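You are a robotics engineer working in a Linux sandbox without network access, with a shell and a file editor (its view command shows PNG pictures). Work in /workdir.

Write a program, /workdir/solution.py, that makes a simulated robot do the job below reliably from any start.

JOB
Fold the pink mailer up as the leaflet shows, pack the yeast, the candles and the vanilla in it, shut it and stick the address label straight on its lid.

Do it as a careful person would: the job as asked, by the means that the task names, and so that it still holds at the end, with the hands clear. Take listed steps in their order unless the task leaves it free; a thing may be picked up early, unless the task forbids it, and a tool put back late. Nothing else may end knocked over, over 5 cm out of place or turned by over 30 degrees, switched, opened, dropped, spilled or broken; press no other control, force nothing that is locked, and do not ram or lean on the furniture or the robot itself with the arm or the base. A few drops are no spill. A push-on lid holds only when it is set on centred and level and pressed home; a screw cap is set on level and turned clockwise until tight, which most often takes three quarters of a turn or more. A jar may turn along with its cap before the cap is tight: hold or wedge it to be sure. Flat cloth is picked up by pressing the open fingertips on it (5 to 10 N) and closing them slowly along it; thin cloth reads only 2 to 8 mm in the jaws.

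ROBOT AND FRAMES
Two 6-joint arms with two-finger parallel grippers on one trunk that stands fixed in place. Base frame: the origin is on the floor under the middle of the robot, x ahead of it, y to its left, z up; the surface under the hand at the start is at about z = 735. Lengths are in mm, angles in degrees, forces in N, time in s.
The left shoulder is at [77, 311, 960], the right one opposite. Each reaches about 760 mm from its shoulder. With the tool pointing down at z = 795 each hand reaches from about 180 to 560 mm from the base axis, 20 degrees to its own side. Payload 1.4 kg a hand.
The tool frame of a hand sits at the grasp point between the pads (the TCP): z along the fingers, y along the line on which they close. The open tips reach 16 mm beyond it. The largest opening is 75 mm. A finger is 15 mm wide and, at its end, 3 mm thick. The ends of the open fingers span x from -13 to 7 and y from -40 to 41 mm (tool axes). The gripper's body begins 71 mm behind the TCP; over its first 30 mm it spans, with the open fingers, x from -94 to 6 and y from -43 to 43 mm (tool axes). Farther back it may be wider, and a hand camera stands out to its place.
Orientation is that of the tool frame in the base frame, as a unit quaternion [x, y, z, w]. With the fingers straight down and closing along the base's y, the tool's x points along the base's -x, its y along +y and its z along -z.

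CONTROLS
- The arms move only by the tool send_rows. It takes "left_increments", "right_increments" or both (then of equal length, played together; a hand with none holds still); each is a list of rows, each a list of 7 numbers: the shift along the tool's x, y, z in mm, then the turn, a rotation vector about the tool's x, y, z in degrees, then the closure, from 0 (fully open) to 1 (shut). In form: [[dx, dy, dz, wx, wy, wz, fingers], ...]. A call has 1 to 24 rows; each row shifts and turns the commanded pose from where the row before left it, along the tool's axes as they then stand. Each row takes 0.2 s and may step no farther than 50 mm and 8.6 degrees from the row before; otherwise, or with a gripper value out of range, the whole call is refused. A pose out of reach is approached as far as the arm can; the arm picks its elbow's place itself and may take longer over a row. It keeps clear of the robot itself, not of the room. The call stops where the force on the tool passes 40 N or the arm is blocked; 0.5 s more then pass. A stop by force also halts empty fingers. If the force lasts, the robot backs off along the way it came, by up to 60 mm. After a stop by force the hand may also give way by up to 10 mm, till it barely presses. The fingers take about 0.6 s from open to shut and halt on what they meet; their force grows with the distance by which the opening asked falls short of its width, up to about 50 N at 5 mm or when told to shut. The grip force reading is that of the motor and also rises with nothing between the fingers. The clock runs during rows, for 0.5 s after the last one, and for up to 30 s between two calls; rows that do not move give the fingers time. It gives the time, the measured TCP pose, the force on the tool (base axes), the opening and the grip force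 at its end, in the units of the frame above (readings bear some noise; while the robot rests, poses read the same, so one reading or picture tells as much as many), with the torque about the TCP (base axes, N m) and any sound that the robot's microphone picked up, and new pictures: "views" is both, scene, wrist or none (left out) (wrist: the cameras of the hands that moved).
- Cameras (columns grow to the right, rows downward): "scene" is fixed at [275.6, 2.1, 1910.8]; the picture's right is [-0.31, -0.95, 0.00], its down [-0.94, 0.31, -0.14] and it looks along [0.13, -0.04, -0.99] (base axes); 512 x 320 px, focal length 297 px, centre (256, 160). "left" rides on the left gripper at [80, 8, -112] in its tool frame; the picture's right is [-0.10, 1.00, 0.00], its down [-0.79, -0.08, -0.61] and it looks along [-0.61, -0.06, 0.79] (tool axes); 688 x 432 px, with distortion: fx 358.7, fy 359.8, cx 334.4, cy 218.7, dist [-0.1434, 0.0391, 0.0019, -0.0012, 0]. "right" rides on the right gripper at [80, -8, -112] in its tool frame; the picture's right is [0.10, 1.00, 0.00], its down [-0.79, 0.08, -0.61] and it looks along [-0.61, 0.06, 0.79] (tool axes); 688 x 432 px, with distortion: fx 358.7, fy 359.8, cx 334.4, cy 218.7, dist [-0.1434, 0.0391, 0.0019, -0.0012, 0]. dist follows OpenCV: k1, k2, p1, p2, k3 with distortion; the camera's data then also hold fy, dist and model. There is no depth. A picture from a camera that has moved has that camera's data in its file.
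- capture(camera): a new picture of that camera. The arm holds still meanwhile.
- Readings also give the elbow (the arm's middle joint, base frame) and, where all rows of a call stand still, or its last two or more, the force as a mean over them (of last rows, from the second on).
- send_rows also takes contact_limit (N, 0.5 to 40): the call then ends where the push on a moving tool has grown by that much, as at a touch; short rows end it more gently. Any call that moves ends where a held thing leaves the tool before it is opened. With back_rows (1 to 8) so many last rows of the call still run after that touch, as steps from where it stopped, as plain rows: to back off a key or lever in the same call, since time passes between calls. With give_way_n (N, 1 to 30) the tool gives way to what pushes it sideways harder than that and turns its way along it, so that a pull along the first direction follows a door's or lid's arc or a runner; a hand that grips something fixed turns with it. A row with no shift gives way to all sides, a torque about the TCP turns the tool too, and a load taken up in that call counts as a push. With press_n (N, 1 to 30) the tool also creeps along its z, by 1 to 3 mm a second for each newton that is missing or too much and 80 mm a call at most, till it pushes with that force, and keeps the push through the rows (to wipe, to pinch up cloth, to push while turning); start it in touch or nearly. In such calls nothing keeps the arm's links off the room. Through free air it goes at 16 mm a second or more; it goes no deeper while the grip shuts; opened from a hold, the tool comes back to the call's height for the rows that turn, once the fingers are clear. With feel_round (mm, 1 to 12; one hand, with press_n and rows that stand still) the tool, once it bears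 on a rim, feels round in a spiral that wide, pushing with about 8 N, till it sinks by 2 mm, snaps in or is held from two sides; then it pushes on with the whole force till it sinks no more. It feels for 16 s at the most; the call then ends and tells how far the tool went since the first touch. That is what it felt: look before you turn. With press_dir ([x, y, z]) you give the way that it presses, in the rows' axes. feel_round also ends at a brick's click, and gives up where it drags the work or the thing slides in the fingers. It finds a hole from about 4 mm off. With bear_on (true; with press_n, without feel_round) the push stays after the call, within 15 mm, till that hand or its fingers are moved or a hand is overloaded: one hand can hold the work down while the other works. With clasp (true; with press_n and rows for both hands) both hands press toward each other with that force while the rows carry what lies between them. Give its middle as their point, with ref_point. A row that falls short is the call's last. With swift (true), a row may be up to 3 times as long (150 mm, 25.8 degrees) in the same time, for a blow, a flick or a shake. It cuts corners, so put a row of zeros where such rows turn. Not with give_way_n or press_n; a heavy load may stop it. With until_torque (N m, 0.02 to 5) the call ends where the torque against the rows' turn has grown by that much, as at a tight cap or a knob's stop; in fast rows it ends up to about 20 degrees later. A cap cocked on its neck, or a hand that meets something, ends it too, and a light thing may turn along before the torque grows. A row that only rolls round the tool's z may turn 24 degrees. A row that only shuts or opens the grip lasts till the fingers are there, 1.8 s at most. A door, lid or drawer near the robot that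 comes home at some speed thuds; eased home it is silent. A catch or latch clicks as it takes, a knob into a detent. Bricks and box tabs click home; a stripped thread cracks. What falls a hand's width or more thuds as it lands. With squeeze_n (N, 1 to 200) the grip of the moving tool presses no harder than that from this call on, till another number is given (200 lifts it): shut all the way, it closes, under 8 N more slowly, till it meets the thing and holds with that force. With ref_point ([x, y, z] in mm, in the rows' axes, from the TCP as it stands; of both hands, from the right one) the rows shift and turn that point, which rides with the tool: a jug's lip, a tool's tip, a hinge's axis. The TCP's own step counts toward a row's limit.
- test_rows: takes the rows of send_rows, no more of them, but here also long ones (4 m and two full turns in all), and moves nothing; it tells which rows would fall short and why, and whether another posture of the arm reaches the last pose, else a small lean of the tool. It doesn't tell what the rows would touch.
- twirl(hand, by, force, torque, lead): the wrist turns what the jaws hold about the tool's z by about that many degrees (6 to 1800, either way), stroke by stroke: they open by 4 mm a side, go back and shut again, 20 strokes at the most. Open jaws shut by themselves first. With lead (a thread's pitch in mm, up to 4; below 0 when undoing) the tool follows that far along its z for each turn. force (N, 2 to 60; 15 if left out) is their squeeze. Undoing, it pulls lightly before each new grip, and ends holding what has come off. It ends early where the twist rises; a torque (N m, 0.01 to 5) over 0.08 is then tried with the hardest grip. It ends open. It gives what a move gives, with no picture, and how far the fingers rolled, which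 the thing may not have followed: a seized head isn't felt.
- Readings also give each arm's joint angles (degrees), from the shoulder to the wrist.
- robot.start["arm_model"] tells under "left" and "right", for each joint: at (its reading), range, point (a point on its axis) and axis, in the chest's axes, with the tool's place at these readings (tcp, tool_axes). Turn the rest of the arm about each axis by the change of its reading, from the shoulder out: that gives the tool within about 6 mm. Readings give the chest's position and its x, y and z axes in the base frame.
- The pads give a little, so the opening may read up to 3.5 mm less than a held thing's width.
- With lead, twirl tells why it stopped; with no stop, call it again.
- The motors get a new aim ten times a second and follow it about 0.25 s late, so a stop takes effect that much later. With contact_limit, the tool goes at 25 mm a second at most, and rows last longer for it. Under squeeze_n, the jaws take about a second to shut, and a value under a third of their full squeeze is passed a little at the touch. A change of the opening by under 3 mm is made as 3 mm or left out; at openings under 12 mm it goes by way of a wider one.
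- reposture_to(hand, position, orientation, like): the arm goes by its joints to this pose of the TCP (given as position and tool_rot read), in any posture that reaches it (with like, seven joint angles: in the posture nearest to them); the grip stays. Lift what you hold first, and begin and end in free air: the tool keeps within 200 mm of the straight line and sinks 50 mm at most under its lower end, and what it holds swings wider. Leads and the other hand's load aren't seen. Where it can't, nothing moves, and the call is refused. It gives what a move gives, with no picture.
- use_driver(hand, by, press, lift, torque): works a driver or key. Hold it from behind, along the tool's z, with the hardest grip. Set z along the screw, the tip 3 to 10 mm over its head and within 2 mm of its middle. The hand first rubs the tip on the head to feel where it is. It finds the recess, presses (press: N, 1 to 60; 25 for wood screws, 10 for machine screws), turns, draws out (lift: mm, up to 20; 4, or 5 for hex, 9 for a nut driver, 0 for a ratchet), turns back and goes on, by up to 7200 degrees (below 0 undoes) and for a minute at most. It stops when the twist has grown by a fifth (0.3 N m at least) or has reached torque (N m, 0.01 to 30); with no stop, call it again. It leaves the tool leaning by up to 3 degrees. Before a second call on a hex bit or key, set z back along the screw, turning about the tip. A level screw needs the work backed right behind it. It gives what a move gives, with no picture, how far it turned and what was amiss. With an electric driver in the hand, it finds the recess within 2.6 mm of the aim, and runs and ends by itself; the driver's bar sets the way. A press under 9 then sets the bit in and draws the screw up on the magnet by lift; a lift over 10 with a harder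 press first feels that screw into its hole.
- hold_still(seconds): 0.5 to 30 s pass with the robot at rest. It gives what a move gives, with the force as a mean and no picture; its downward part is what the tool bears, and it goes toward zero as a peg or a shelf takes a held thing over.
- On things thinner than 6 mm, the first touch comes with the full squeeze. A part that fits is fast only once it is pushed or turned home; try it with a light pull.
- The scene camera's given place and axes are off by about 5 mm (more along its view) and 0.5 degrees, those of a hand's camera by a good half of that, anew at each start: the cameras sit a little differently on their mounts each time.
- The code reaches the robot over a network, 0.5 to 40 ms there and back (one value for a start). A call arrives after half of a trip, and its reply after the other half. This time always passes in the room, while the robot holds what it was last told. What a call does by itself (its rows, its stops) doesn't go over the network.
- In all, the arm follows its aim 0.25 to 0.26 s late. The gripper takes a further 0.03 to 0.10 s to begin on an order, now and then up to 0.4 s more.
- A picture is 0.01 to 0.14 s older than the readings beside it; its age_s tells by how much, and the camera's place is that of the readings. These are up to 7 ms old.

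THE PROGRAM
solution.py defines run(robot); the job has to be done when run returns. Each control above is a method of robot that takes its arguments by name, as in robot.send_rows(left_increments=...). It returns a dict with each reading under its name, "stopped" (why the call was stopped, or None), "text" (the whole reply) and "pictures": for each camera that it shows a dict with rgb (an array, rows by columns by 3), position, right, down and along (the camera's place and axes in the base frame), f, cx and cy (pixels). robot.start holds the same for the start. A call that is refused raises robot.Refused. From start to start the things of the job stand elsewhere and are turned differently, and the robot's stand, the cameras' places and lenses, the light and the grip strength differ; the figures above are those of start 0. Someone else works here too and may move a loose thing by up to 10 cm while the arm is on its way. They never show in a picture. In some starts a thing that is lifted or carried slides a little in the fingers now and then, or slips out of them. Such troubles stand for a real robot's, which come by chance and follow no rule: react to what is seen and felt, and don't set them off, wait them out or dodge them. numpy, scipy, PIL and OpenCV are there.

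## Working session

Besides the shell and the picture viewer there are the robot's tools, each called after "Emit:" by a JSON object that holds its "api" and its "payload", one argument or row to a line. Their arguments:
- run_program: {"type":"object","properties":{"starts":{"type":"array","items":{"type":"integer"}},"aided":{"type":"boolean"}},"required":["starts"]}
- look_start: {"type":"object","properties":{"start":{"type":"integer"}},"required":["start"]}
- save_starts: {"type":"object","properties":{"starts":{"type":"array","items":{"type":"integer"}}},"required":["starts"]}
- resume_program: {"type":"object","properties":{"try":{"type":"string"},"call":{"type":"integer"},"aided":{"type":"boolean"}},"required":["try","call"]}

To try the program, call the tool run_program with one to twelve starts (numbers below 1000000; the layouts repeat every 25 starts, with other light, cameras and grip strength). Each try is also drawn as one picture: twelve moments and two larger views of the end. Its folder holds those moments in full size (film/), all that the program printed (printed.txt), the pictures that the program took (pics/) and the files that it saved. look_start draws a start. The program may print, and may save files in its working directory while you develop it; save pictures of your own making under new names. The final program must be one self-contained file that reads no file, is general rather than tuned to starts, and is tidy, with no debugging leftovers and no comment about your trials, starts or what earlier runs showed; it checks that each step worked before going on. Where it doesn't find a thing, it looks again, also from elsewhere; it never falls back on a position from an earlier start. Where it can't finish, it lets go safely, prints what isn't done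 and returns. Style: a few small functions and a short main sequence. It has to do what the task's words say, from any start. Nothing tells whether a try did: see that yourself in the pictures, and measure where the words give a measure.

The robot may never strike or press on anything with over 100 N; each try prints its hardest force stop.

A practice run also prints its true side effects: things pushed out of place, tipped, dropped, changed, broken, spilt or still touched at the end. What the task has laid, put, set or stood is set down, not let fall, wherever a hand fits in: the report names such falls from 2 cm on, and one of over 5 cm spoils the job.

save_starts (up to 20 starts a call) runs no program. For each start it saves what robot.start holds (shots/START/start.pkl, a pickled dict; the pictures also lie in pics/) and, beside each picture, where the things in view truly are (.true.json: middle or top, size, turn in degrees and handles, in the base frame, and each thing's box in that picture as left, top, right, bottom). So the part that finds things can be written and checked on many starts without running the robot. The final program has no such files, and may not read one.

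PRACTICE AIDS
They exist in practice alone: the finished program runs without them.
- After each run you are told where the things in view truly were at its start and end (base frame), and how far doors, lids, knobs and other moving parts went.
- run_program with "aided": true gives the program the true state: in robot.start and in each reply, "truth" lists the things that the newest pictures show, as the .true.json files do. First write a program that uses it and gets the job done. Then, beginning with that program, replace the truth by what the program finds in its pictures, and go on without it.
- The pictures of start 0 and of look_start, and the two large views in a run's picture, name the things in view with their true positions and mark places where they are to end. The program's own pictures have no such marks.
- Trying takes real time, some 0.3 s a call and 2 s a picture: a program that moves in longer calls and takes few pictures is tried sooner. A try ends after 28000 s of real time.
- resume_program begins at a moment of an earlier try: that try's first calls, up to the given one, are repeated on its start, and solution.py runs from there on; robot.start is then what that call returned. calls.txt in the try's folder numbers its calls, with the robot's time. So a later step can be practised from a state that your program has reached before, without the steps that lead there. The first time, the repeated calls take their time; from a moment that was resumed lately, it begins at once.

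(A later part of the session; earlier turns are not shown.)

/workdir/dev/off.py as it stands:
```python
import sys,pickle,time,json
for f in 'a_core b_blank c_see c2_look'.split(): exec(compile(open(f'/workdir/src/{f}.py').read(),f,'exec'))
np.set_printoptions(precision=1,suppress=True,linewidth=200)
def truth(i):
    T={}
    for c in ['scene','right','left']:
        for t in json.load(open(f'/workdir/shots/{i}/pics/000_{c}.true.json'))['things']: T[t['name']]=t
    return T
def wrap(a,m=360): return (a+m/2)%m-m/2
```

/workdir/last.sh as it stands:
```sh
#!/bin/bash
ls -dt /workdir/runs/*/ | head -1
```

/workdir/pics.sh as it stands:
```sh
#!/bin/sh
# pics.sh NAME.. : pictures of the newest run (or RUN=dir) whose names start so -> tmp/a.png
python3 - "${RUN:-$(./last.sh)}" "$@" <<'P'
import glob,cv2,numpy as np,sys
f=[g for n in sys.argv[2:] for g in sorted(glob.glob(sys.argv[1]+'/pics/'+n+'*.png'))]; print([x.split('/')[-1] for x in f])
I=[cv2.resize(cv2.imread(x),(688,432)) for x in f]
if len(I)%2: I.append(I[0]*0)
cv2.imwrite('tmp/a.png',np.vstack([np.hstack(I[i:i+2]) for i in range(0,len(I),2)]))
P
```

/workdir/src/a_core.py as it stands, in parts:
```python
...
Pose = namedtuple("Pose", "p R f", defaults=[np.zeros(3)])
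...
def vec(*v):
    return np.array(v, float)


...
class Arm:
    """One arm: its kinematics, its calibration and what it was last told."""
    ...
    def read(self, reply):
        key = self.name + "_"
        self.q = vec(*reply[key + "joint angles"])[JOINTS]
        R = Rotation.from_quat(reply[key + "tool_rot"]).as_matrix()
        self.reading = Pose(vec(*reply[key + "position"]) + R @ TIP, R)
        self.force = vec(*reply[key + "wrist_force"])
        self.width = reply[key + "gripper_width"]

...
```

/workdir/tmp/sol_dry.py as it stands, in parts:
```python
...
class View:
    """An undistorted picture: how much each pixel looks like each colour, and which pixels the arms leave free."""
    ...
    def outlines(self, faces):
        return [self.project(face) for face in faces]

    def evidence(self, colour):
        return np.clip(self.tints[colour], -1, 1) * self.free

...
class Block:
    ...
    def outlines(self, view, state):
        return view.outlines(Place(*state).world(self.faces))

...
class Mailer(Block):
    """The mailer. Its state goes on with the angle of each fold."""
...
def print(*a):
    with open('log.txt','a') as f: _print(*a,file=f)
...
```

```bash
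cd /workdir; for s in 16 20; do echo "## $s"; sed -n '/== raise_front/,$p' runs/078_start$s/log.txt | cut -c1-150 | tail -5; tail -5 runs/078_start$s/calls.txt; done; for s in 1 5; do echo "## $s";  sed -n '/== raise_front/,/== raise_back/p' runs/078_start$s/log.txt | cut -c1-130 | tail -17; done; grep -B3 -A3 "#73 TEXT" runs/078_start20/log.txt | cut -c1-150
```

```text
## 16
#323 look13 [409.3 -24.5   5.4] off [ 0.7 -1.5  0.7] F=20 B=40 Li=21(-3) Ri=22(-4) 
  #330 front 24 r tip -147,63,6 err -21,3,-8 F -19,5,25 w 0.0 M409,-23 y5 t0 B=40 F=20
  #331 front 24 r tip -146,63,6 err -20,3,-8 F -21,4,26 w 0.0 M409,-23 y5 t0 B=40 F=20
  #332 TEXT stopped in row 2 (right hand): the force on the tool passed its limit at 41 N (the readings are from after the stop); the commanded pose i
FAILED raise_front #332 stopped in row 2 (right hand): the force on the tool passed its limit at 41 N (the readings are from after the stop); the comm
328 502.1 s send_rows
329 503.8 s send_rows
330 504.9 s send_rows
331 505.8 s send_rows
332 507.1 s send_rows
## 20
  #329 rolled r tip -61,63,7 err -7,3,5 F -2,0,25 w 64.4 M404,-70 y7 t0 B=38 F=43 Li=21 Ri=21
held True
#339 look13 [405.9 -70.2   7. ] off [ 0.6 -0.6 -0.1] F=21(-4) B=38 Li=21 Ri=21 
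  #345 TEXT stopped in row 6 (right hand): the force on the tool passed its limit at 44 N (the readings are from after the stop); the commanded pose i
FAILED raise_front #345 stopped in row 6 (right hand): the force on the tool passed its limit at 44 N (the readings are from after the stop); the comm
341 508.0 s send_rows
342 510.9 s send_rows
343 513.2 s send_rows
344 514.4 s send_rows
345 516.3 s send_rows
## 1
  #306 front 49 r tip -109,64,37 err -2,4,1 F -6,1,-0 w 0.0 M420,-38 y2 t0 B=2 F=46
  #307 front 62 r tip -99,63,41 err -4,3,-2 F -9,4,5 w 0.0 M423,-37 y3 t0 B=2 F=54
  #308 front 62 r tip -80,57,49 err 15,-3,6 F -4,3,2 w 0.0 M423,-37 y3 t0 B=2 F=71
  #309 front 74 r tip -76,56,51 err 6,-4,4 F -3,0,-2 w 0.0 M423,-37 y3 t0 B=2 F=76
  #310 front 87 r tip -70,56,52 err -1,-4,2 F -4,1,-1 w 0.0 M423,-37 y3 t0 B=2 F=82
  #311 front 99 r tip -56,56,51 err 2,-4,1 F -7,1,1 w 0.0 M423,-37 y3 t0 B=2 F=98
  #312 front 112 r tip -48,56,49 err -0,-4,1 F -5,-1,1 w 0.0 M423,-37 y3 t0 B=2 F=108
  #313 front 124 r tip -42,64,42 err -4,4,-2 F -4,1,2 w 0.0 M423,-37 y3 t0 B=2 F=119 Ri=21
  #314 front 137 r tip -31,64,35 err -3,4,-3 F -6,0,4 w 0.0 M423,-37 y3 t0 B=2 F=134 Ri=21
  #315 front 150 r tip -27,63,31 err -7,3,1 F -7,2,11 w 0.0 M423,-37 y3 t0 B=2 F=140 eLF=-10 eRF=-10
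  #316 front 150 r tip -26,63,30 err -6,3,-1 F -8,0,12 w 0.0 M423,-37 y3 t0 B=2 F=143 eLF=-17 eRF=-17
  #317 front 150 r tip -25,63,29 err -5,3,-2 F -7,1,13 w 0.0 M423,-37 y3 t0 B=2 F=145 eLF=-22 eRF=-22
  #318 front 150 r tip -24,63,30 err -4,3,-1 F -9,1,10 w 0.0 M423,-37 y3 t0 B=2 F=145 eLF=-23 eRF=-23
stroke True
  #321 front left r tip -96,61,65 err -0,1,-2 F 3,-2,-1 w 0.0 M423,-37 y3 t0 B=2 F=86 eLF=-10 eRF=-10
#330 look13 [424.1 -41.5   2.2] off [ 1.3 -4.4 -1.1] F=85 B=3 eLF=-10 Li=22(+4) eRF=-10 Ri=21 
== raise_back  resume call 331  t=500
## 5
  #308 front 49 r tip -110,62,34 err -2,2,-2 F -8,2,2 w 0.0 M415,-45 y-1 t0 B=3 F=43
  #309 front 62 r tip -102,65,38 err -7,5,-5 F -10,3,4 w 0.0 M418,-46 y1 t0 B=4 F=48
  #310 front 62 r tip -80,62,50 err 14,2,7 F -3,3,-4 w 0.0 M418,-46 y1 t0 B=4 F=69
  #311 front 74 r tip -73,57,49 err 9,-3,2 F -3,1,-1 w 0.0 M418,-46 y1 t0 B=4 F=75
  #312 front 87 r tip -71,57,49 err -2,-3,-1 F -5,4,2 w 0.0 M418,-46 y1 t0 B=4 F=78
  #313 front 99 r tip -61,57,49 err -3,-3,-1 F -5,1,-1 w 0.0 M418,-46 y1 t0 B=4 F=88
  #314 front 112 r tip -49,57,48 err -1,-3,0 F -5,-1,0 w 0.0 M418,-46 y1 t0 B=4 F=103
  #315 front 124 r tip -35,62,43 err 2,2,-1 F -6,0,3 w 0.0 M418,-46 y1 t0 B=4 F=122 Ri=17
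  #316 front 137 r tip -27,61,37 err 1,1,-1 F -5,0,4 w 0.0 M418,-46 y1 t0 B=4 F=134
  #317 front 150 r tip -23,61,34 err -3,1,3 F -6,0,11 w 0.0 M418,-46 y1 t0 B=4 F=140 eLF=-10 eRF=-10
  #318 front 150 r tip -22,61,32 err -2,1,1 F -7,1,13 w 0.0 M418,-46 y1 t0 B=4 F=143 eLF=-18 eRF=-18
  #319 front 150 r tip -21,61,30 err -1,1,-0 F -5,0,14 w 0.0 M418,-46 y1 t0 B=4 F=145 eLF=-23 eRF=-23
  #320 front 150 r tip -21,60,30 err -1,0,-1 F -6,0,14 w 0.0 M418,-46 y1 t0 B=4 F=146 eLF=-25 eRF=-25
stroke True
  #323 front left r tip -98,59,70 err -3,-1,2 F 3,-1,-1 w 0.0 M418,-46 y1 t0 B=4 F=86 Li=17 eLF=-13 eRF=-13
#332 look13 [417.8 -51.1   0.4] off [ 0.2 -5.3 -0.5] F=86 B=4 eLF=-13(+3) Li=17(+3) eRF=-13(+5) Ri=17 
== raise_back  resume call 333  t=489
== clear_station  resume call 69  t=83
move blue [457.7 265.1 -46.1] 35 [405. 258.   0.]
  #71 seen candles est [446.5 278.2 -45.8] off [-9.9 10.6] 0.2 z 744.0 tilt 0 w 75.2 inbox [-70.5 465.5] -24
  #73 TEXT stopped in row 2 (left hand): the force on the tool passed its limit at 40 N (the readings are from after the stop); the commanded pose is 
move blue [356.4 266.5 -48.2] 35 [405. 258.   0.]
  #80 seen candles est [348.2 280.6 -49.2] off [-7.2 12. ] -0.2 z 744.0 tilt 0 w 75.2 inbox [-164.5  428.6] -27
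  #85 lifted candles est [348.2 280.6 -49.2] off [-7.2 13. ] -0.2 z 754.0 tilt 0 w 40.4 inbox [-164.2  427.6] -27
```

```bash
cd /workdir; grep -h -E "^cal" runs/078_start*/log.txt | cut -c1-120; grep -E "found|seen" runs/078_start20/log.txt | cut -c1-110; for s in 1 3 5 8 10 12 16; do grep -E " seen " runs/078_start$s/log.txt | sed 's/.*seen \(...\).*est\(.*\) z .*/\1\2/' | tr '\n' ';'; echo; done; sed -n 69,76p runs/078_start20/calls.txt; ls runs/078_start20/pics | sed -n '45,70p' | grep png | tr '\n' ' '
```

```text
cal left 10 0.91 [-0.7 -1.   0.   2.6 -2.9  0.2 13.4  6.7 -4.2 -1.3 -0.7  2.5 -0.3  0.2 -0.1]
cal right 11 0.88 [-0.3 -1.2  0.9  3.1 -0.7  0.8 20.2  0.3 -2.6 -7.2  0.4  7.7  0.2  0.1  0.1]
cal left 10 0.89 [-0.9 -0.7  0.3  2.1 -3.   0.  13.7  5.5 -1.1 -1.  -0.6  2.2 -0.2  0.1 -0.1]
cal right 10 0.89 [-0.3 -1.   0.9  3.  -0.7  0.8 20.4 -1.6 -1.7 -7.3  0.5  7.7  0.2  0.1  0.1]
cal left 8 0.87 [ 0.3 -0.8 -0.7  0.6  2.1  1.  21.8 -2.8 -2.6  0.2  1.8  3.3 -0.2 -0.1 -0.1]
cal right 11 0.88 [-0.3 -1.6  0.6 -1.1  0.1 -2.6 21.5  0.9  0.2 -3.5 -0.7 -0.  -0.1  0.2 -0.2]
cal left 9 0.88 [ -0.6  -1.7   1.5  -2.6   0.4   0.  -11.3  -0.3   2.5  -3.3  -1.4   1.7  -0.4   0.2   0. ]
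cal right 10 0.86 [-0.9 -1.   2.  -0.2 -1.8 -2.3  7.9  4.2  5.1 -2.5  1.   2.8  0.   0.2 -0.1]
cal left 10 0.73 [-1.2 -0.3 -1.1  3.1  0.8 -4.5  5.7 -8.5 -1.8 -0.4 -2.5  1.1 -0.   0.1  0.1]
cal right 11 0.87 [ 0.7 -1.6  0.8 -1.4  3.4 -0.5  0.7  6.7  2.1 -0.4  0.7 -0.2  0.1  0.1  0. ]
cal left 10 0.88 [-0.4 -1.4  1.   1.9  1.  -3.9 14.9 -5.9 -0.8  0.  -2.4  1.3  0.  -0.   0.1]
cal right 10 0.86 [ 0.5 -1.5  1.5 -2.1  3.4 -0.6  1.4  6.8  4.4 -0.3  0.8 -0.2  0.1  0.   0. ]
cal left 7 0.88 [-0.3 -1.3  0.7 -1.2  0.1 -0.7  2.1  3.2 -2.  -2.5 -4.8  3.1  0.1 -0.2  0.1]
cal right 10 0.90 [-0.1 -1.5  1.9 -4.7  1.1  2.5 -5.6  2.8  5.9  0.5 -0.2  1.2 -0.4 -0.1 -0. ]
cal left 9 0.88 [-0.7 -1.1  1.1 -1.5 -0.2 -0.8  2.2 -0.9  3.2 -2.4 -4.8  2.8  0.1 -0.1  0.1]
cal right 11 0.89 [-0.1 -1.5  1.2 -3.9  1.4  2.4 -5.8  3.4  3.7  0.7  0.1  0.9 -0.2 -0.1  0. ]
cal left 10 0.89 [ 1.1 -1.5  1.1  2.6  1.7 -0.5 14.3 -1.3 -1.  -0.8 -0.3  4.  -0.5  0.2  0. ]
cal right 10 0.91 [-0.1 -1.2  0.9  3.1  1.8 -2.8 11.7  3.9 -2.1 -3.5  0.   3.9  0.2  0.1  0. ]
cal left 10 0.87 [-1.2 -0.8  1.   0.3 -3.  -0.7 13.1 -0.1  2.1 -4.1  0.1  1.6  0.1  0.2  0. ]
cal right 10 0.89 [-0.4 -0.8  0.1  0.3 -0.3 -3.9  8.   1.1 -0.1 -1.6  0.5  6.5 -0.2  0.1  0.1]
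cal left 10 0.89 [-1.2 -0.6  0.7  0.4 -3.  -0.7 11.8  0.4  1.7 -3.9  0.   1.2  0.1  0.2 -0. ]
cal right 10 0.87 [-0.4 -0.8  0.6 -0.3 -0.4 -3.8 10.2  0.7  1.9 -1.   0.2  5.9 -0.2  0.   0.1]
cal left 8 0.86 [-0.2 -1.5  1.6  3.3  0.2 -0.4 21.9  1.1 -0.9 -7.  -0.2  5.  -0.1 -0.   0. ]
cal right 11 0.91 [ -1.8  -1.    0.9  -3.5  -2.9  -0.7 -11.4   5.1   5.   -2.5  -0.1   1.6   0.1  -0.1   0.2]
cal left 10 0.86 [-0.1 -1.1  1.   3.6 -0.1 -0.3 22.4  3.7 -0.5 -6.7 -0.5  4.6 -0.2 -0.  -0. ]
cal right 10 0.88 [ -1.8  -0.6   0.9  -3.9  -2.7  -0.9 -12.8   4.5   6.6  -2.5   0.1   1.5   0.2  -0.    0.3]
  #68 found yeast est [303.6  50.4 -47.2] off [ 0.2 -1.2] -1.2 z 745.0 tilt 0 w 75.2 inbox [-131.5  207.9] -24
  #68 found candles est [457.7 265.1 -46.1] off [ 1.4 -2.5] -0.0 z 744.0 tilt 0 w 75.2 inbox [-70.5 465.5] -24
  #68 found vanilla est [288.6 214.1 -68.9] off [ 0.2 -4.5] -2.9 z 744.0 tilt 0 w 75.2 inbox [-207.9  357.1] -
  #68 found address label est [ 479.3 -577.6   -2.1] off [1.1 1.9] -0.1 z 810.0 tilt 0 w 75.2 inbox [ 267.2 -3
  #71 seen candles est [446.5 278.2 -45.8] off [-9.9 10.6] 0.2 z 744.0 tilt 0 w 75.2 inbox [-70.5 465.5] -24
  #80 seen candles est [348.2 280.6 -49.2] off [-7.2 12. ] -0.2 z 744.0 tilt 0 w 75.2 inbox [-164.5  428.6] -2
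  #97 seen vanilla est [285.  232.9 -67.8] off [-3.4 14.3] -1.8 z 744.0 tilt 0 w 75.2 inbox [-207.9  357.1] -4
  #114 seen yeast est [301.3  52.2 -46.5] off [-2.   0.6] -0.5 z 745.0 tilt 0 w 75.2 inbox [-131.5  207.9] -24
#288 look11 [359.  -67.9  -1.3] off [-0.3  3.8 -0.4] B=5(+18) Li=22 Ri=22(+5) the mailer is not to be seen as 
can [452.  264.3 -80.4] off [-3.4  1.6] -0.9;yea [579.8 171.    9.1] off [-3.9  1.3] 0.6;#246 look10 [385.1 -36.1   1. ] off [-1.6 -0.7 -0.3] B=2(+18) Li=22(+4) Ri=22(+3) the mailer is not to be seen as it should be;#278 look11 [418.9 -40.5   1.7] off [ 0.1 -1.3 -0.7] B=3(+38) Li=22(+3) Ri=21(+3) the mailer is not to be seen as it should be;#358 look14 [424.3 -37.6   2.4] off [ 1.5 -0.5 -0.9] F=85 B=3(+78) eLF=-10 Li=22(+3) eRF=-10 Ri=21(+3) the mailer is not to be seen as it should be;#391 look15 [424.8 -40.3   2.5] off [ 2.1 -3.1 -0.9] F=85 B=3(+61) eLF=-10 eLB=-0(+89) Li=22(+5) eRF=-10 Ri=21(+3) the mailer is not to be seen as it should be;#424 look16 [425.6 -38.7   2.7] off [ 1.8 -1.6 -0.6] F=85 B=3(+60) eLF=-10 Li=22 eRF=-10 eRB=0(+89) Ri=21(+3) the mailer is not to be seen as it should be;#446 look17 [425.3 -36.6   1. ] off [-0.5  1.5 -0.4] F=82 B=3(+79) eLF=88 Li=22(+3) eRF=-10 Ri=21(+3) the mailer is not to be seen as it should be;
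can [481.2 302.7  82.4] off [-1.1  2.4] 0.0;
yea [551.7 267.3 -76.5] off [-2.9  7. ] 0.2;can [566.6 141.2  -7.8] off [-6.4  2.8] -1.1;#247 look10 [379.9 -42.4  -2.7] off [2.3 0.3 0.4] B=3(+17) Li=16 Ri=16(+4) the mailer is not to be seen as it should be;#279 look11 [415.3 -46.7  -1.2] off [ 1.8 -1.8 -0.1] B=4(+41) Li=17(+3) Ri=17 the mailer is not to be seen as it should be;#359 look14 [419.9 -49.    0.2] off [ 2.3 -3.2 -0.7] F=86 B=4(+74) eLF=-13 Li=17 eRF=-13(+4) Ri=17 the mailer is not to be seen as it should be;#392 look15 [418.8 -50.6   0.3] off [ 1.3 -4.8 -0.6] F=86 B=4(+62) eLF=-13 eLB=0(+89) Li=17(+3) eRF=-13 Ri=17 the mailer is not to be seen as it should be;#425 look16 [421.3 -47.5   0.4] off [ 3.7 -1.7 -0.5] F=86 B=4(+62) eLF=-13 Li=17 eRF=-13 eRB=-0(+89) Ri=17(+3) the mailer is not to be seen as it should be;#445 look17 [419.7 -40.2   0.1] off [2.1 5.6 0.2] F=84 B=4(+82) eLF=89 Li=17 eRF=-13 Ri=17 the mailer is not to be seen as it should be;#487 look18 [401.9 -51.4  -0.4] off [-12.7  -2.6   3.7] F=87 B=4(+87) eLF=90 eLB=0(+90) Lo=90 Lt=91 Li=89 eRF=-13(+3) Ri=17(-9) the mailer is not to be seen as it should be;yea [414.3 279.    1.8] off [-4.8  1.8] 0.9;can [521.9 276.2   0.4] off [-4.1  2.2] 0.5;van [388.3 367.6  79.9] off [-3.8  0.4] -0.0;#719 look25 [537.8 -54.1   1.6] off [112.2   2.8   2.7] F=90(+5) B=4 lid=-1(+93) flap=0(+88) eLF=90(-8) Lo=90(+6) Lt=90 Li=90 eRF=90 Ro=90(-3) Rt=91 Ri=88 the mailer is not to be seen as it should be;
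van [462.8 254.8  75. ] off [-1.3 -0.5] -0.6;can [419.1 166.7  21.2] off [0.6 1.1] -0.4;yea [305.7 131.1   7.4] off [-0.6 -0.3] -0.2;#278 look11 [375.1 -21.5   0.2] off [ 0.3 -0.8 -0.1] B=7(+21) Li=21 Ri=22 the mailer is not to be seen as it should be;
van [597.3 195.8  63.7] off [-1.8  0.5] -0.5;van [564.  220.6  25.3] off [-0.   1.4] -0.9;can [443.1 197.5 -90.1] off [0.9 5.6] -1.3;can [484.6 115.1 -90.7] off [1.2 1.1] -0.8;yea [343.2 172.5 -50.9] off [0.1 1.9] -0.0;
can [423.3 245.3  82. ] off [-4.5  2. ] 0.1;
van [478.  283.5  25.8] off [-4.6  0.5] -0.4;yea [321.9 268.9  58.3] off [-5.7 -3.6] 0.1;#270 look11 [388.6 -26.9   1.5] off [ 8.  -3.  -0.2] B=21(+3) Li=21(+7) Ri=22(+7) the mailer is not to be seen as it should be;
69 86.2 s send_rows
70 87.2 s hold_still
71 87.2 s capture
72 88.5 s send_rows
73 89.8 s send_rows
74 91.1 s send_rows
75 92.6 s send_rows
76 95.0 s send_rows
069_right.png 072_scene.png 074_scene.png 076_scene.png 078_scene.png 080_scene.png 083_left.png 091_scene.png 094_left.png 115_left.png 135_left.png 153_scene.png 178_scene.png 
```

```bash
cd /workdir; RUN=runs/078_start20 ./pics.sh 083_left 091_scene 094_left 080_scene; cat runs/078_start20/printed.txt | head -20; ls runs/078_start20/film; sed -n '/== clear_station/,/== bring/p' runs/078_start10/log.txt | cut -c1-150
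```

```text
['083_left.png', '091_scene.png', '094_left.png', '080_scene.png']
FAILED raise_front stopped in row 6 (right hand): the force on the tool passed its limit at 44 N (the readings are from after the stop); the commanded pose is now the measured one
00_0s.png
01_29s.png
02_73s.png
03_83s.png
04_112s.png
05_160s.png
06_226s.png
07_297s.png
08_349s.png
09_407s.png
10_472s.png
11_516s.png
== clear_station  resume call 76  t=92
move green [602.9 199.6  61.3] 35 [529.  254.1   0. ]
  #78 seen vanilla est [597.3 195.8  63.7] off [-1.8  0.5] -0.5 z 744.0 tilt 0 w 75.0 inbox [ 318.5 -304.1] -54
  #83 lifted vanilla est [597.3 195.8  63.7] off [1.2 0.5] 0.5 z 756.0 tilt 1 w 45.3 inbox [ 319.9 -301.5] -55
  #85 TEXT stopped in row 10 (left hand): the held thing left the tool; the commanded pose is now the measured one
move green [568.1 224.4  27.9] 35 [529.  254.1   0. ]
  #93 seen vanilla est [564.  220.6  25.3] off [-0.   1.4] -0.9 z 744.0 tilt 0 w 75.0 inbox [ 356.1 -284.5] 88
  #96 lifted vanilla est [564.  220.6  25.3] off [-2.   2.4] -0.9 z 752.0 tilt 0 w 45.3 inbox [ 354.3 -285.8] 88
  #104 put vanilla est [564.  220.6  25.3] off [ 32.1 -30.5] 24.1 z 744.0 tilt 0 w 52.4 inbox [ 399.4 -271.3] 63
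move blue [443.7 194.6 -88.1] 35 [429.  254.1   0. ]
  #108 seen candles est [443.1 197.5 -90.1] off [0.9 5.6] -1.3 z 744.0 tilt 0 w 75.0 inbox [ 389.6 -164.1] -27
  #113 lifted candles est [443.1 197.5 -90.1] off [-40.3  83.5] -0.3 z 744.0 tilt 0 w 0.0 inbox [ 301.4 -163.7] -28
move blue [485.2 116.3 -88.4] 35 [429.  254.1   0. ]
  #120 seen candles est [484.6 115.1 -90.7] off [1.2 1.1] -0.8 z 744.0 tilt 0 w 75.0 inbox [ 301.4 -163.7] -28
  #125 lifted candles est [484.6 115.1 -90.7] off [4.2 1.1] -0.8 z 752.0 tilt 1 w 40.6 inbox [ 302.9 -161. ] -28
  #133 put candles est [484.6 115.1 -90.7] off [  57.6 -136.8] 89.2 z 744.0 tilt 0 w 47.4 inbox [ 449.6 -179. ] 62
move yellow [341.5 174.7 -51.1] 35 [629.  254.1   0. ]
  #137 seen yeast est [343.2 172.5 -50.9] off [0.1 1.9] -0.0 z 745.0 tilt 0 w 74.4 inbox [417.5 -66.8] 11
  #140 lifted yeast est [343.2 172.5 -50.9] off [0.1 2.9] -0.0 z 760.0 tilt 1 w 49.6 inbox [416.6 -66.4] 11
  #148 put yeast est [343.2 172.5 -50.9] off [-287.7  -79.9] -51.0 z 745.0 tilt 0 w 55.5 inbox [ 353.8 -359.1] 62
== bring_to_station  resume call 151  t=209
```

View /workdir/tmp/a.png

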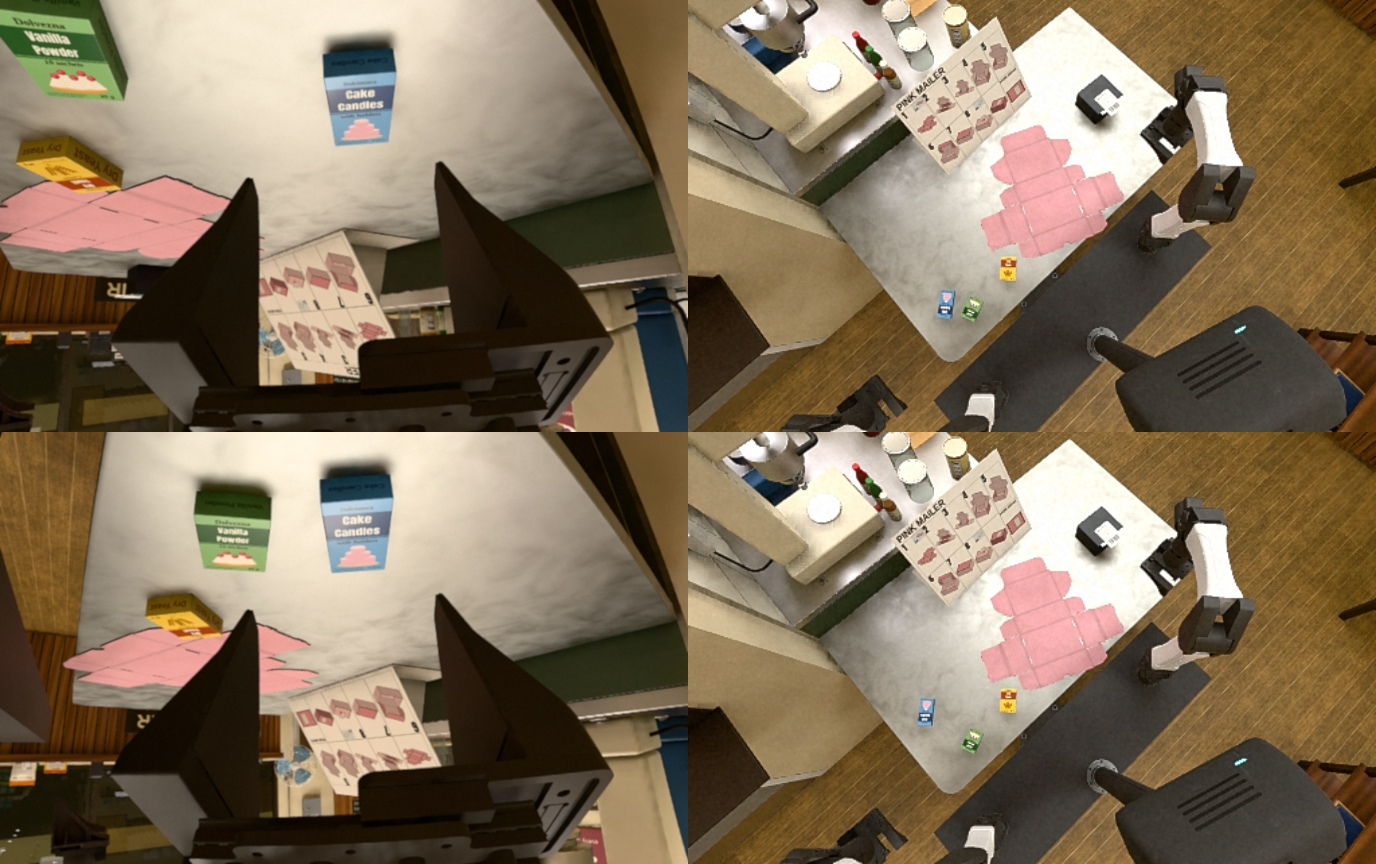

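```bash
cd /workdir; cat > dev/lk.py <<'E'
exec(open('/workdir/dev/off.py').read())
ABBR=dict(zip(Mailer.FOLDS,'F B lid flap eLF eLB wL Lo Lt Li eRF eRB wR Ro Rt Ri'.split()))
def load(run,n):
    import glob
    d=glob.glob('/workdir/runs/%s'%run)[0]; st=pickle.load(open(d+'/start.pkl','rb'))
    seen,before,true,step=pickle.load(open(d+'/look%02d.pkl'%n,'rb'))[:4]; views=[]
    for p,states,name in seen:
        arms=[Arm(k,st) for k in('left','right')]
        for a,s in zip(arms,states): a.__dict__.update({k:Pose(*v) if isinstance(v,tuple) else v for k,v in s.items()})
        p=dict(p); p['rgb']=cv2.imdecode(p['rgb'],1); v=View(p,arms,dict(left=arms[0],right=arms[1]).get(name))
        v.rgb=cv2.undistort(p['rgb'],v.lens,vec(*p.get('dist',[0]*5))); v.name=name; views.append(v)
    return views,before,true,step
def draw(views,*states,name='tmp/a.png',mask=False):
    I=[]; box=Mailer()
    for v in views:
        im=v.rgb[...,::-1].copy() if not mask else cv2.cvtColor(np.uint8(v.evidence('pink')*127+128),cv2.COLOR_GRAY2BGR); k=688/im.shape[1]; im=cv2.resize(im,(688,432))
        for s,c in zip(states,[(0,200,0),(255,0,0),(0,0,255)]):
            for o in box.outlines(v,s): cv2.polylines(im,[np.int32(np.clip((o+.5)*k-.5,-3e3,3e3)*16)],True,c,1,cv2.LINE_AA,4)
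        I.append(im)
    if len(I)%2: I.append(I[0]*0)
    cv2.imwrite('/workdir/'+name,np.vstack([np.hstack(I[i:i+2]) for i in range(0,len(I),2)]))
def diff(s,true):
    d=wrap(s-true); return '%s '%d[:3]+' '.join('%s=%.0f%s'%(ABBR[n],t,'(%+.0f)'%e if abs(e)>2.5 else '') for n,t,e in zip(Mailer.FOLDS,true[3:],d[3:]) if abs(e)>2.5)
E
python3 - <<'E'
exec(open('/workdir/dev/lk.py').read())
V,b,t,s=load('078_start16',11); print(s,b,t); draw(V,t)
E
```

```text
break_creases [374.6 -21.9   1.7   0.   21.    0.    0.    0.    0.    0.    0.    0.2  21.5   0.    0.    0.    0.    0.   22.5] [380.6 -24.    1.7   0.   20.8  -0.1  -0.    0.2   0.    0.    0.3   0.2  21.4   0.5   0.9   0.    0.1   0.   22.2]
```

View /workdir/tmp/a.png

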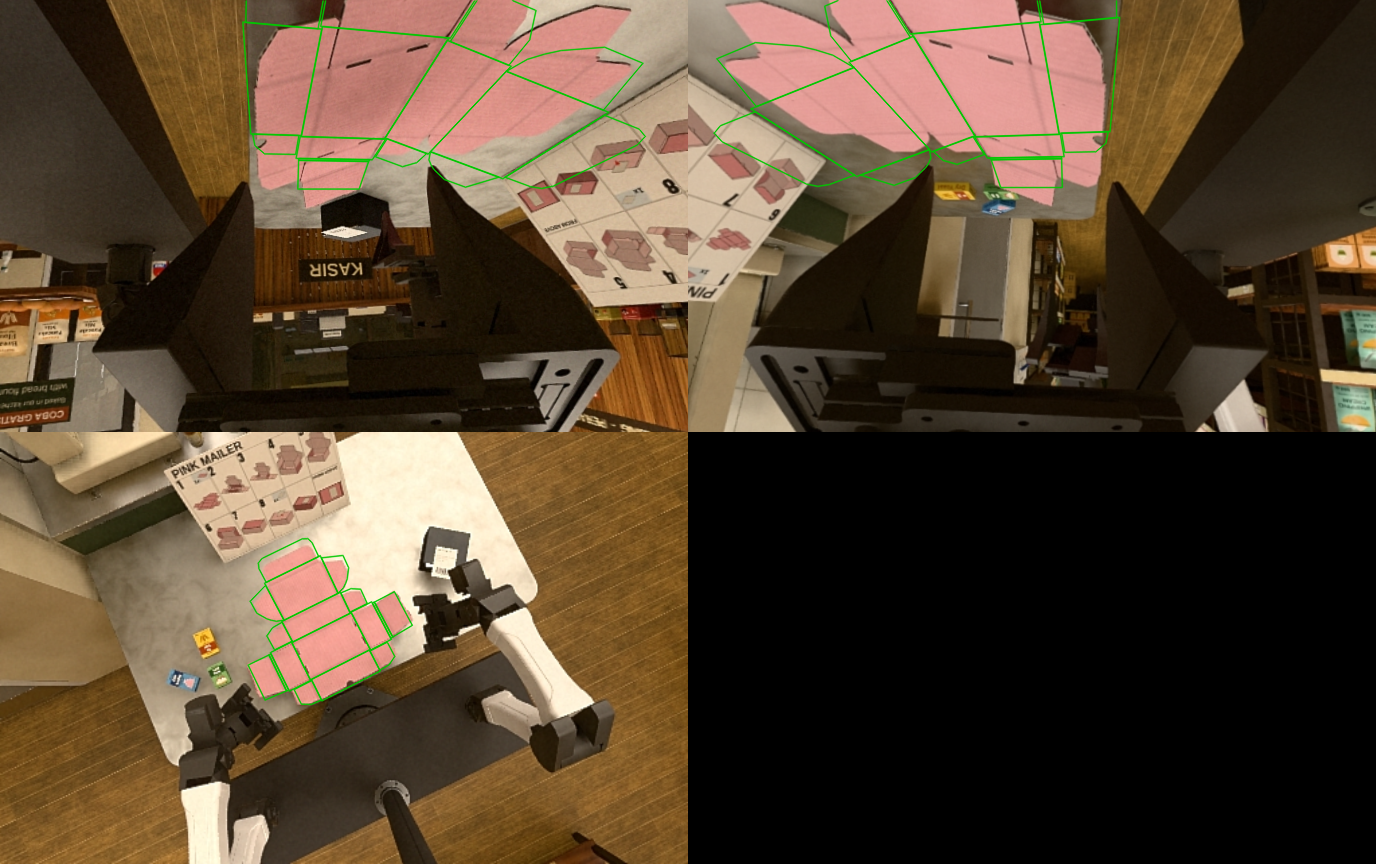

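```bash
cd /workdir; grep -h "look" runs/078_start5/log.txt | sed -n '12,30p' | cut -c1-170; python3 - <<'E'
exec(open('/workdir/dev/lk.py').read())
V,b,t,s=load('078_start5',14); V2,b,t2,s=load('078_start5',20);draw(V[:2],t,name='tmp/b.png'); draw(V2[:2],t2,name='tmp/c.png')
cv2.imwrite('tmp/a.png',np.vstack([cv2.imread('tmp/b.png'),cv2.imread('tmp/c.png')]))
E
```

```text
#298 look12 [414.7 -47.6  -1. ] off [ 1.2 -2.8  0.1] F=21(+4) B=3 Li=17 Ri=17 
#332 look13 [417.8 -51.1   0.4] off [ 0.2 -5.3 -0.5] F=86 B=4 eLF=-13(+3) Li=17(+3) eRF=-13(+5) Ri=17 
#359 look14 [419.9 -49.    0.2] off [ 2.3 -3.2 -0.7] F=86 B=4(+74) eLF=-13 Li=17 eRF=-13(+4) Ri=17 the mailer is not to be seen as it should be
#392 look15 [418.8 -50.6   0.3] off [ 1.3 -4.8 -0.6] F=86 B=4(+62) eLF=-13 eLB=0(+89) Li=17(+3) eRF=-13 Ri=17 the mailer is not to be seen as it should be
#425 look16 [421.3 -47.5   0.4] off [ 3.7 -1.7 -0.5] F=86 B=4(+62) eLF=-13 Li=17 eRF=-13 eRB=-0(+89) Ri=17(+3) the mailer is not to be seen as it should be
#445 look17 [419.7 -40.2   0.1] off [2.1 5.6 0.2] F=84 B=4(+82) eLF=89 Li=17 eRF=-13 Ri=17 the mailer is not to be seen as it should be
#487 look18 [401.9 -51.4  -0.4] off [-12.7  -2.6   3.7] F=87 B=4(+87) eLF=90 eLB=0(+90) Lo=90 Lt=91 Li=89 eRF=-13(+3) Ri=17(-9) the mailer is not to be seen as it should 
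#502 look19 [418.3 -51.   -4.3] off [ 2.7 -2.2 -0.3] F=88 B=4 eLF=90 Lo=90 Lt=91 Li=90 eRF=89 Ri=17(-4) 
#554 look20 [424.7 -51.1  -3.3] off [ 3.1 -2.3 -0.2] F=89 B=4(+90) eLF=90(-6) Lo=90(-7) Lt=90 Li=90 eRF=90 eRB=1(+89) Ro=90 Rt=92 Ri=88 
#613 look21 [429.8 -58.2  -0.7] off [ 2.2 -2.4  0.4] F=89 B=4 eLF=90(-8) Lo=90(+4) Lt=90 Li=90 eRF=90 Ro=90 Rt=92 Ri=88 
#638 look22 [427.6 -55.   -1. ] off [0.  0.8 0. ] F=90 B=4 flap=0(+46) eLF=90(-4) Lo=90 Lt=90 Li=90 eRF=90 Ro=90 Rt=92 Ri=88 
#662 look23 [429.3 -59.6  -0.5] off [ 1.7 -3.7  0.6] F=90(+3) B=4 eLF=90(-6) wL=0(+88) Lo=90(+4) Lt=90 Li=90 eRF=90(-5) Ro=90(+3) Rt=91(+3) Ri=88 
#693 look24 [427.6 -56.2  -0.2] off [2.1 0.6 0.8] F=90 B=4 eLF=90(-4) Lo=90(+6) Lt=90 Li=90 eRF=90 wR=-0(+90) Ro=90 Rt=91 Ri=88 
#719 look25 [537.8 -54.1   1.6] off [112.2   2.8   2.7] F=90(+5) B=4 lid=-1(+93) flap=0(+88) eLF=90(-8) Lo=90(+6) Lt=90 Li=90 eRF=90 Ro=90(-3) Rt=91 Ri=88 the mailer is n
#731 look26 [477.7 -39.9  21.1] off [ 2.1 -1.   0.2] F=91(-3) B=4(+7) eLF=90(-9) Lo=90 Lt=90(+4) Li=90(+3) eRF=90 Ro=90 Rt=91 Ri=88 
#785 look27 [469.7 -36.1  22.7] off [0.2 1.8 0.8] F=90(+3) B=6(+4) lid=6(-7) eLF=90 Lo=90(+8) Lt=90 Li=90 eRF=90 Ro=90 Rt=91 Ri=88 
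```

View /workdir/tmp/a.png

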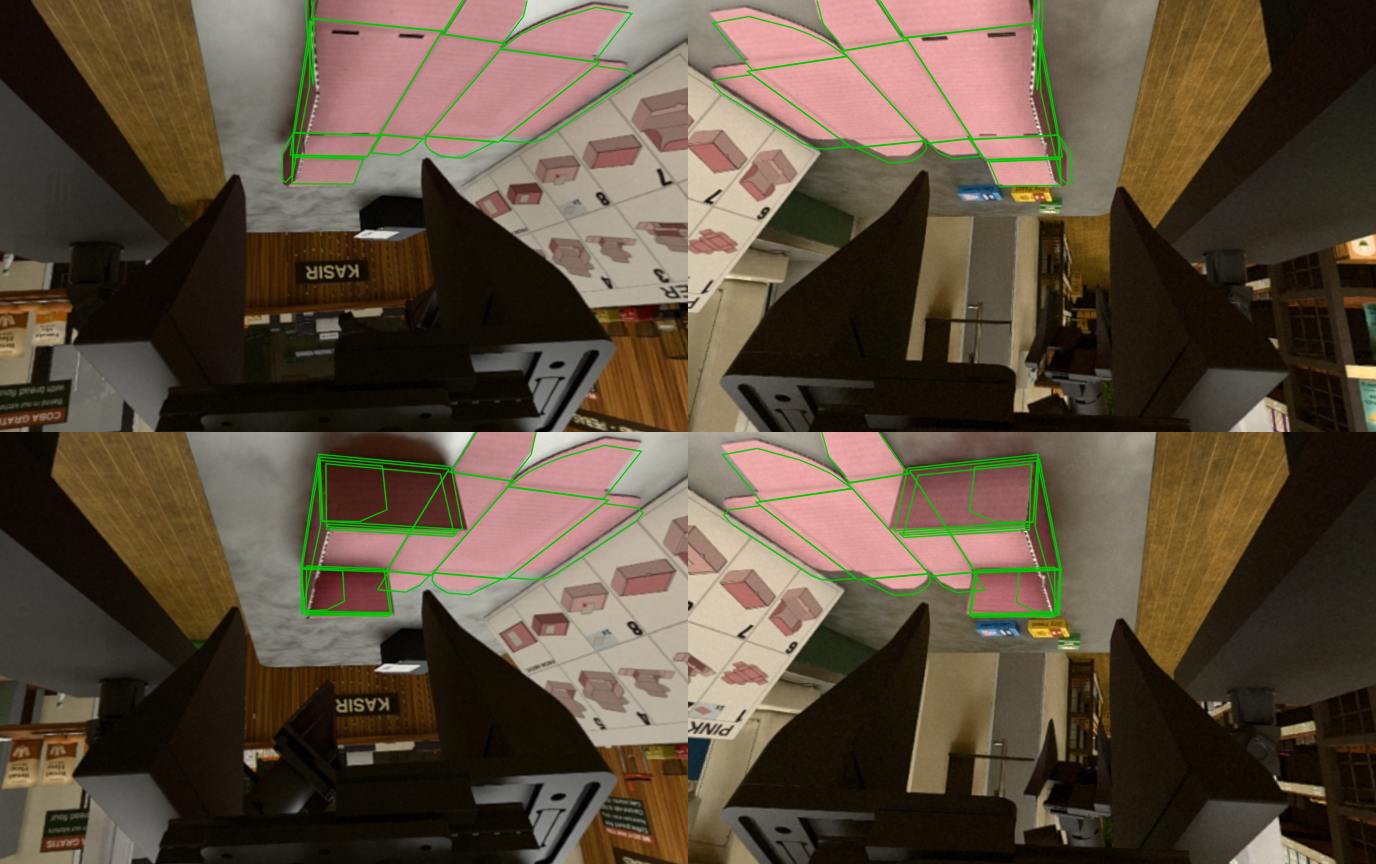

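```bash
cd /workdir; grep -rh -i "out of reach" runs/*/printed.txt runs/*/log.txt 2>/dev/null | cut -c1-330 | sort | uniq -c | sort -rn | head -8
```

```text
      8 STOP None ["right hand out of reach, approached as far as the arm can: row 1 (row 1: the arm would meet the robot's body; short by 13.0 mm and 1.0 degrees)"]
      7 STOP None ["right hand out of reach, approached as far as the arm can: row 1 (row 1: the arm would meet the robot's body; short by 12.0 mm and 1.0 degrees)"]
      2 STOP None ["right hand out of reach, approached as far as the arm can: row 1 (row 1: the arm would meet the robot's body; short by 14.0 mm and 1.0 degrees)"]
      2 FAILED bring_to_station a pose was out of reach
      2     raise Failed(stop or "a pose was out of reach")
      1 left hand out of reach, approached as far as the arm can: row 3 (row 3: joint 4 at its end (1 is at the shoulder); short by 35.0 mm and 0.0 degrees)
      1 STOP None ['right hand out of reach, approached as far as the arm can: row 16 (row 16: the arm would meet the other arm; short by 15.0 mm and 4.0 degrees)']
      1 STOP None ['right hand out of reach, approached as far as the arm can: row 10 (row 10: the arm would meet the other arm; short by 3.0 mm and 0.0 degrees)']
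```

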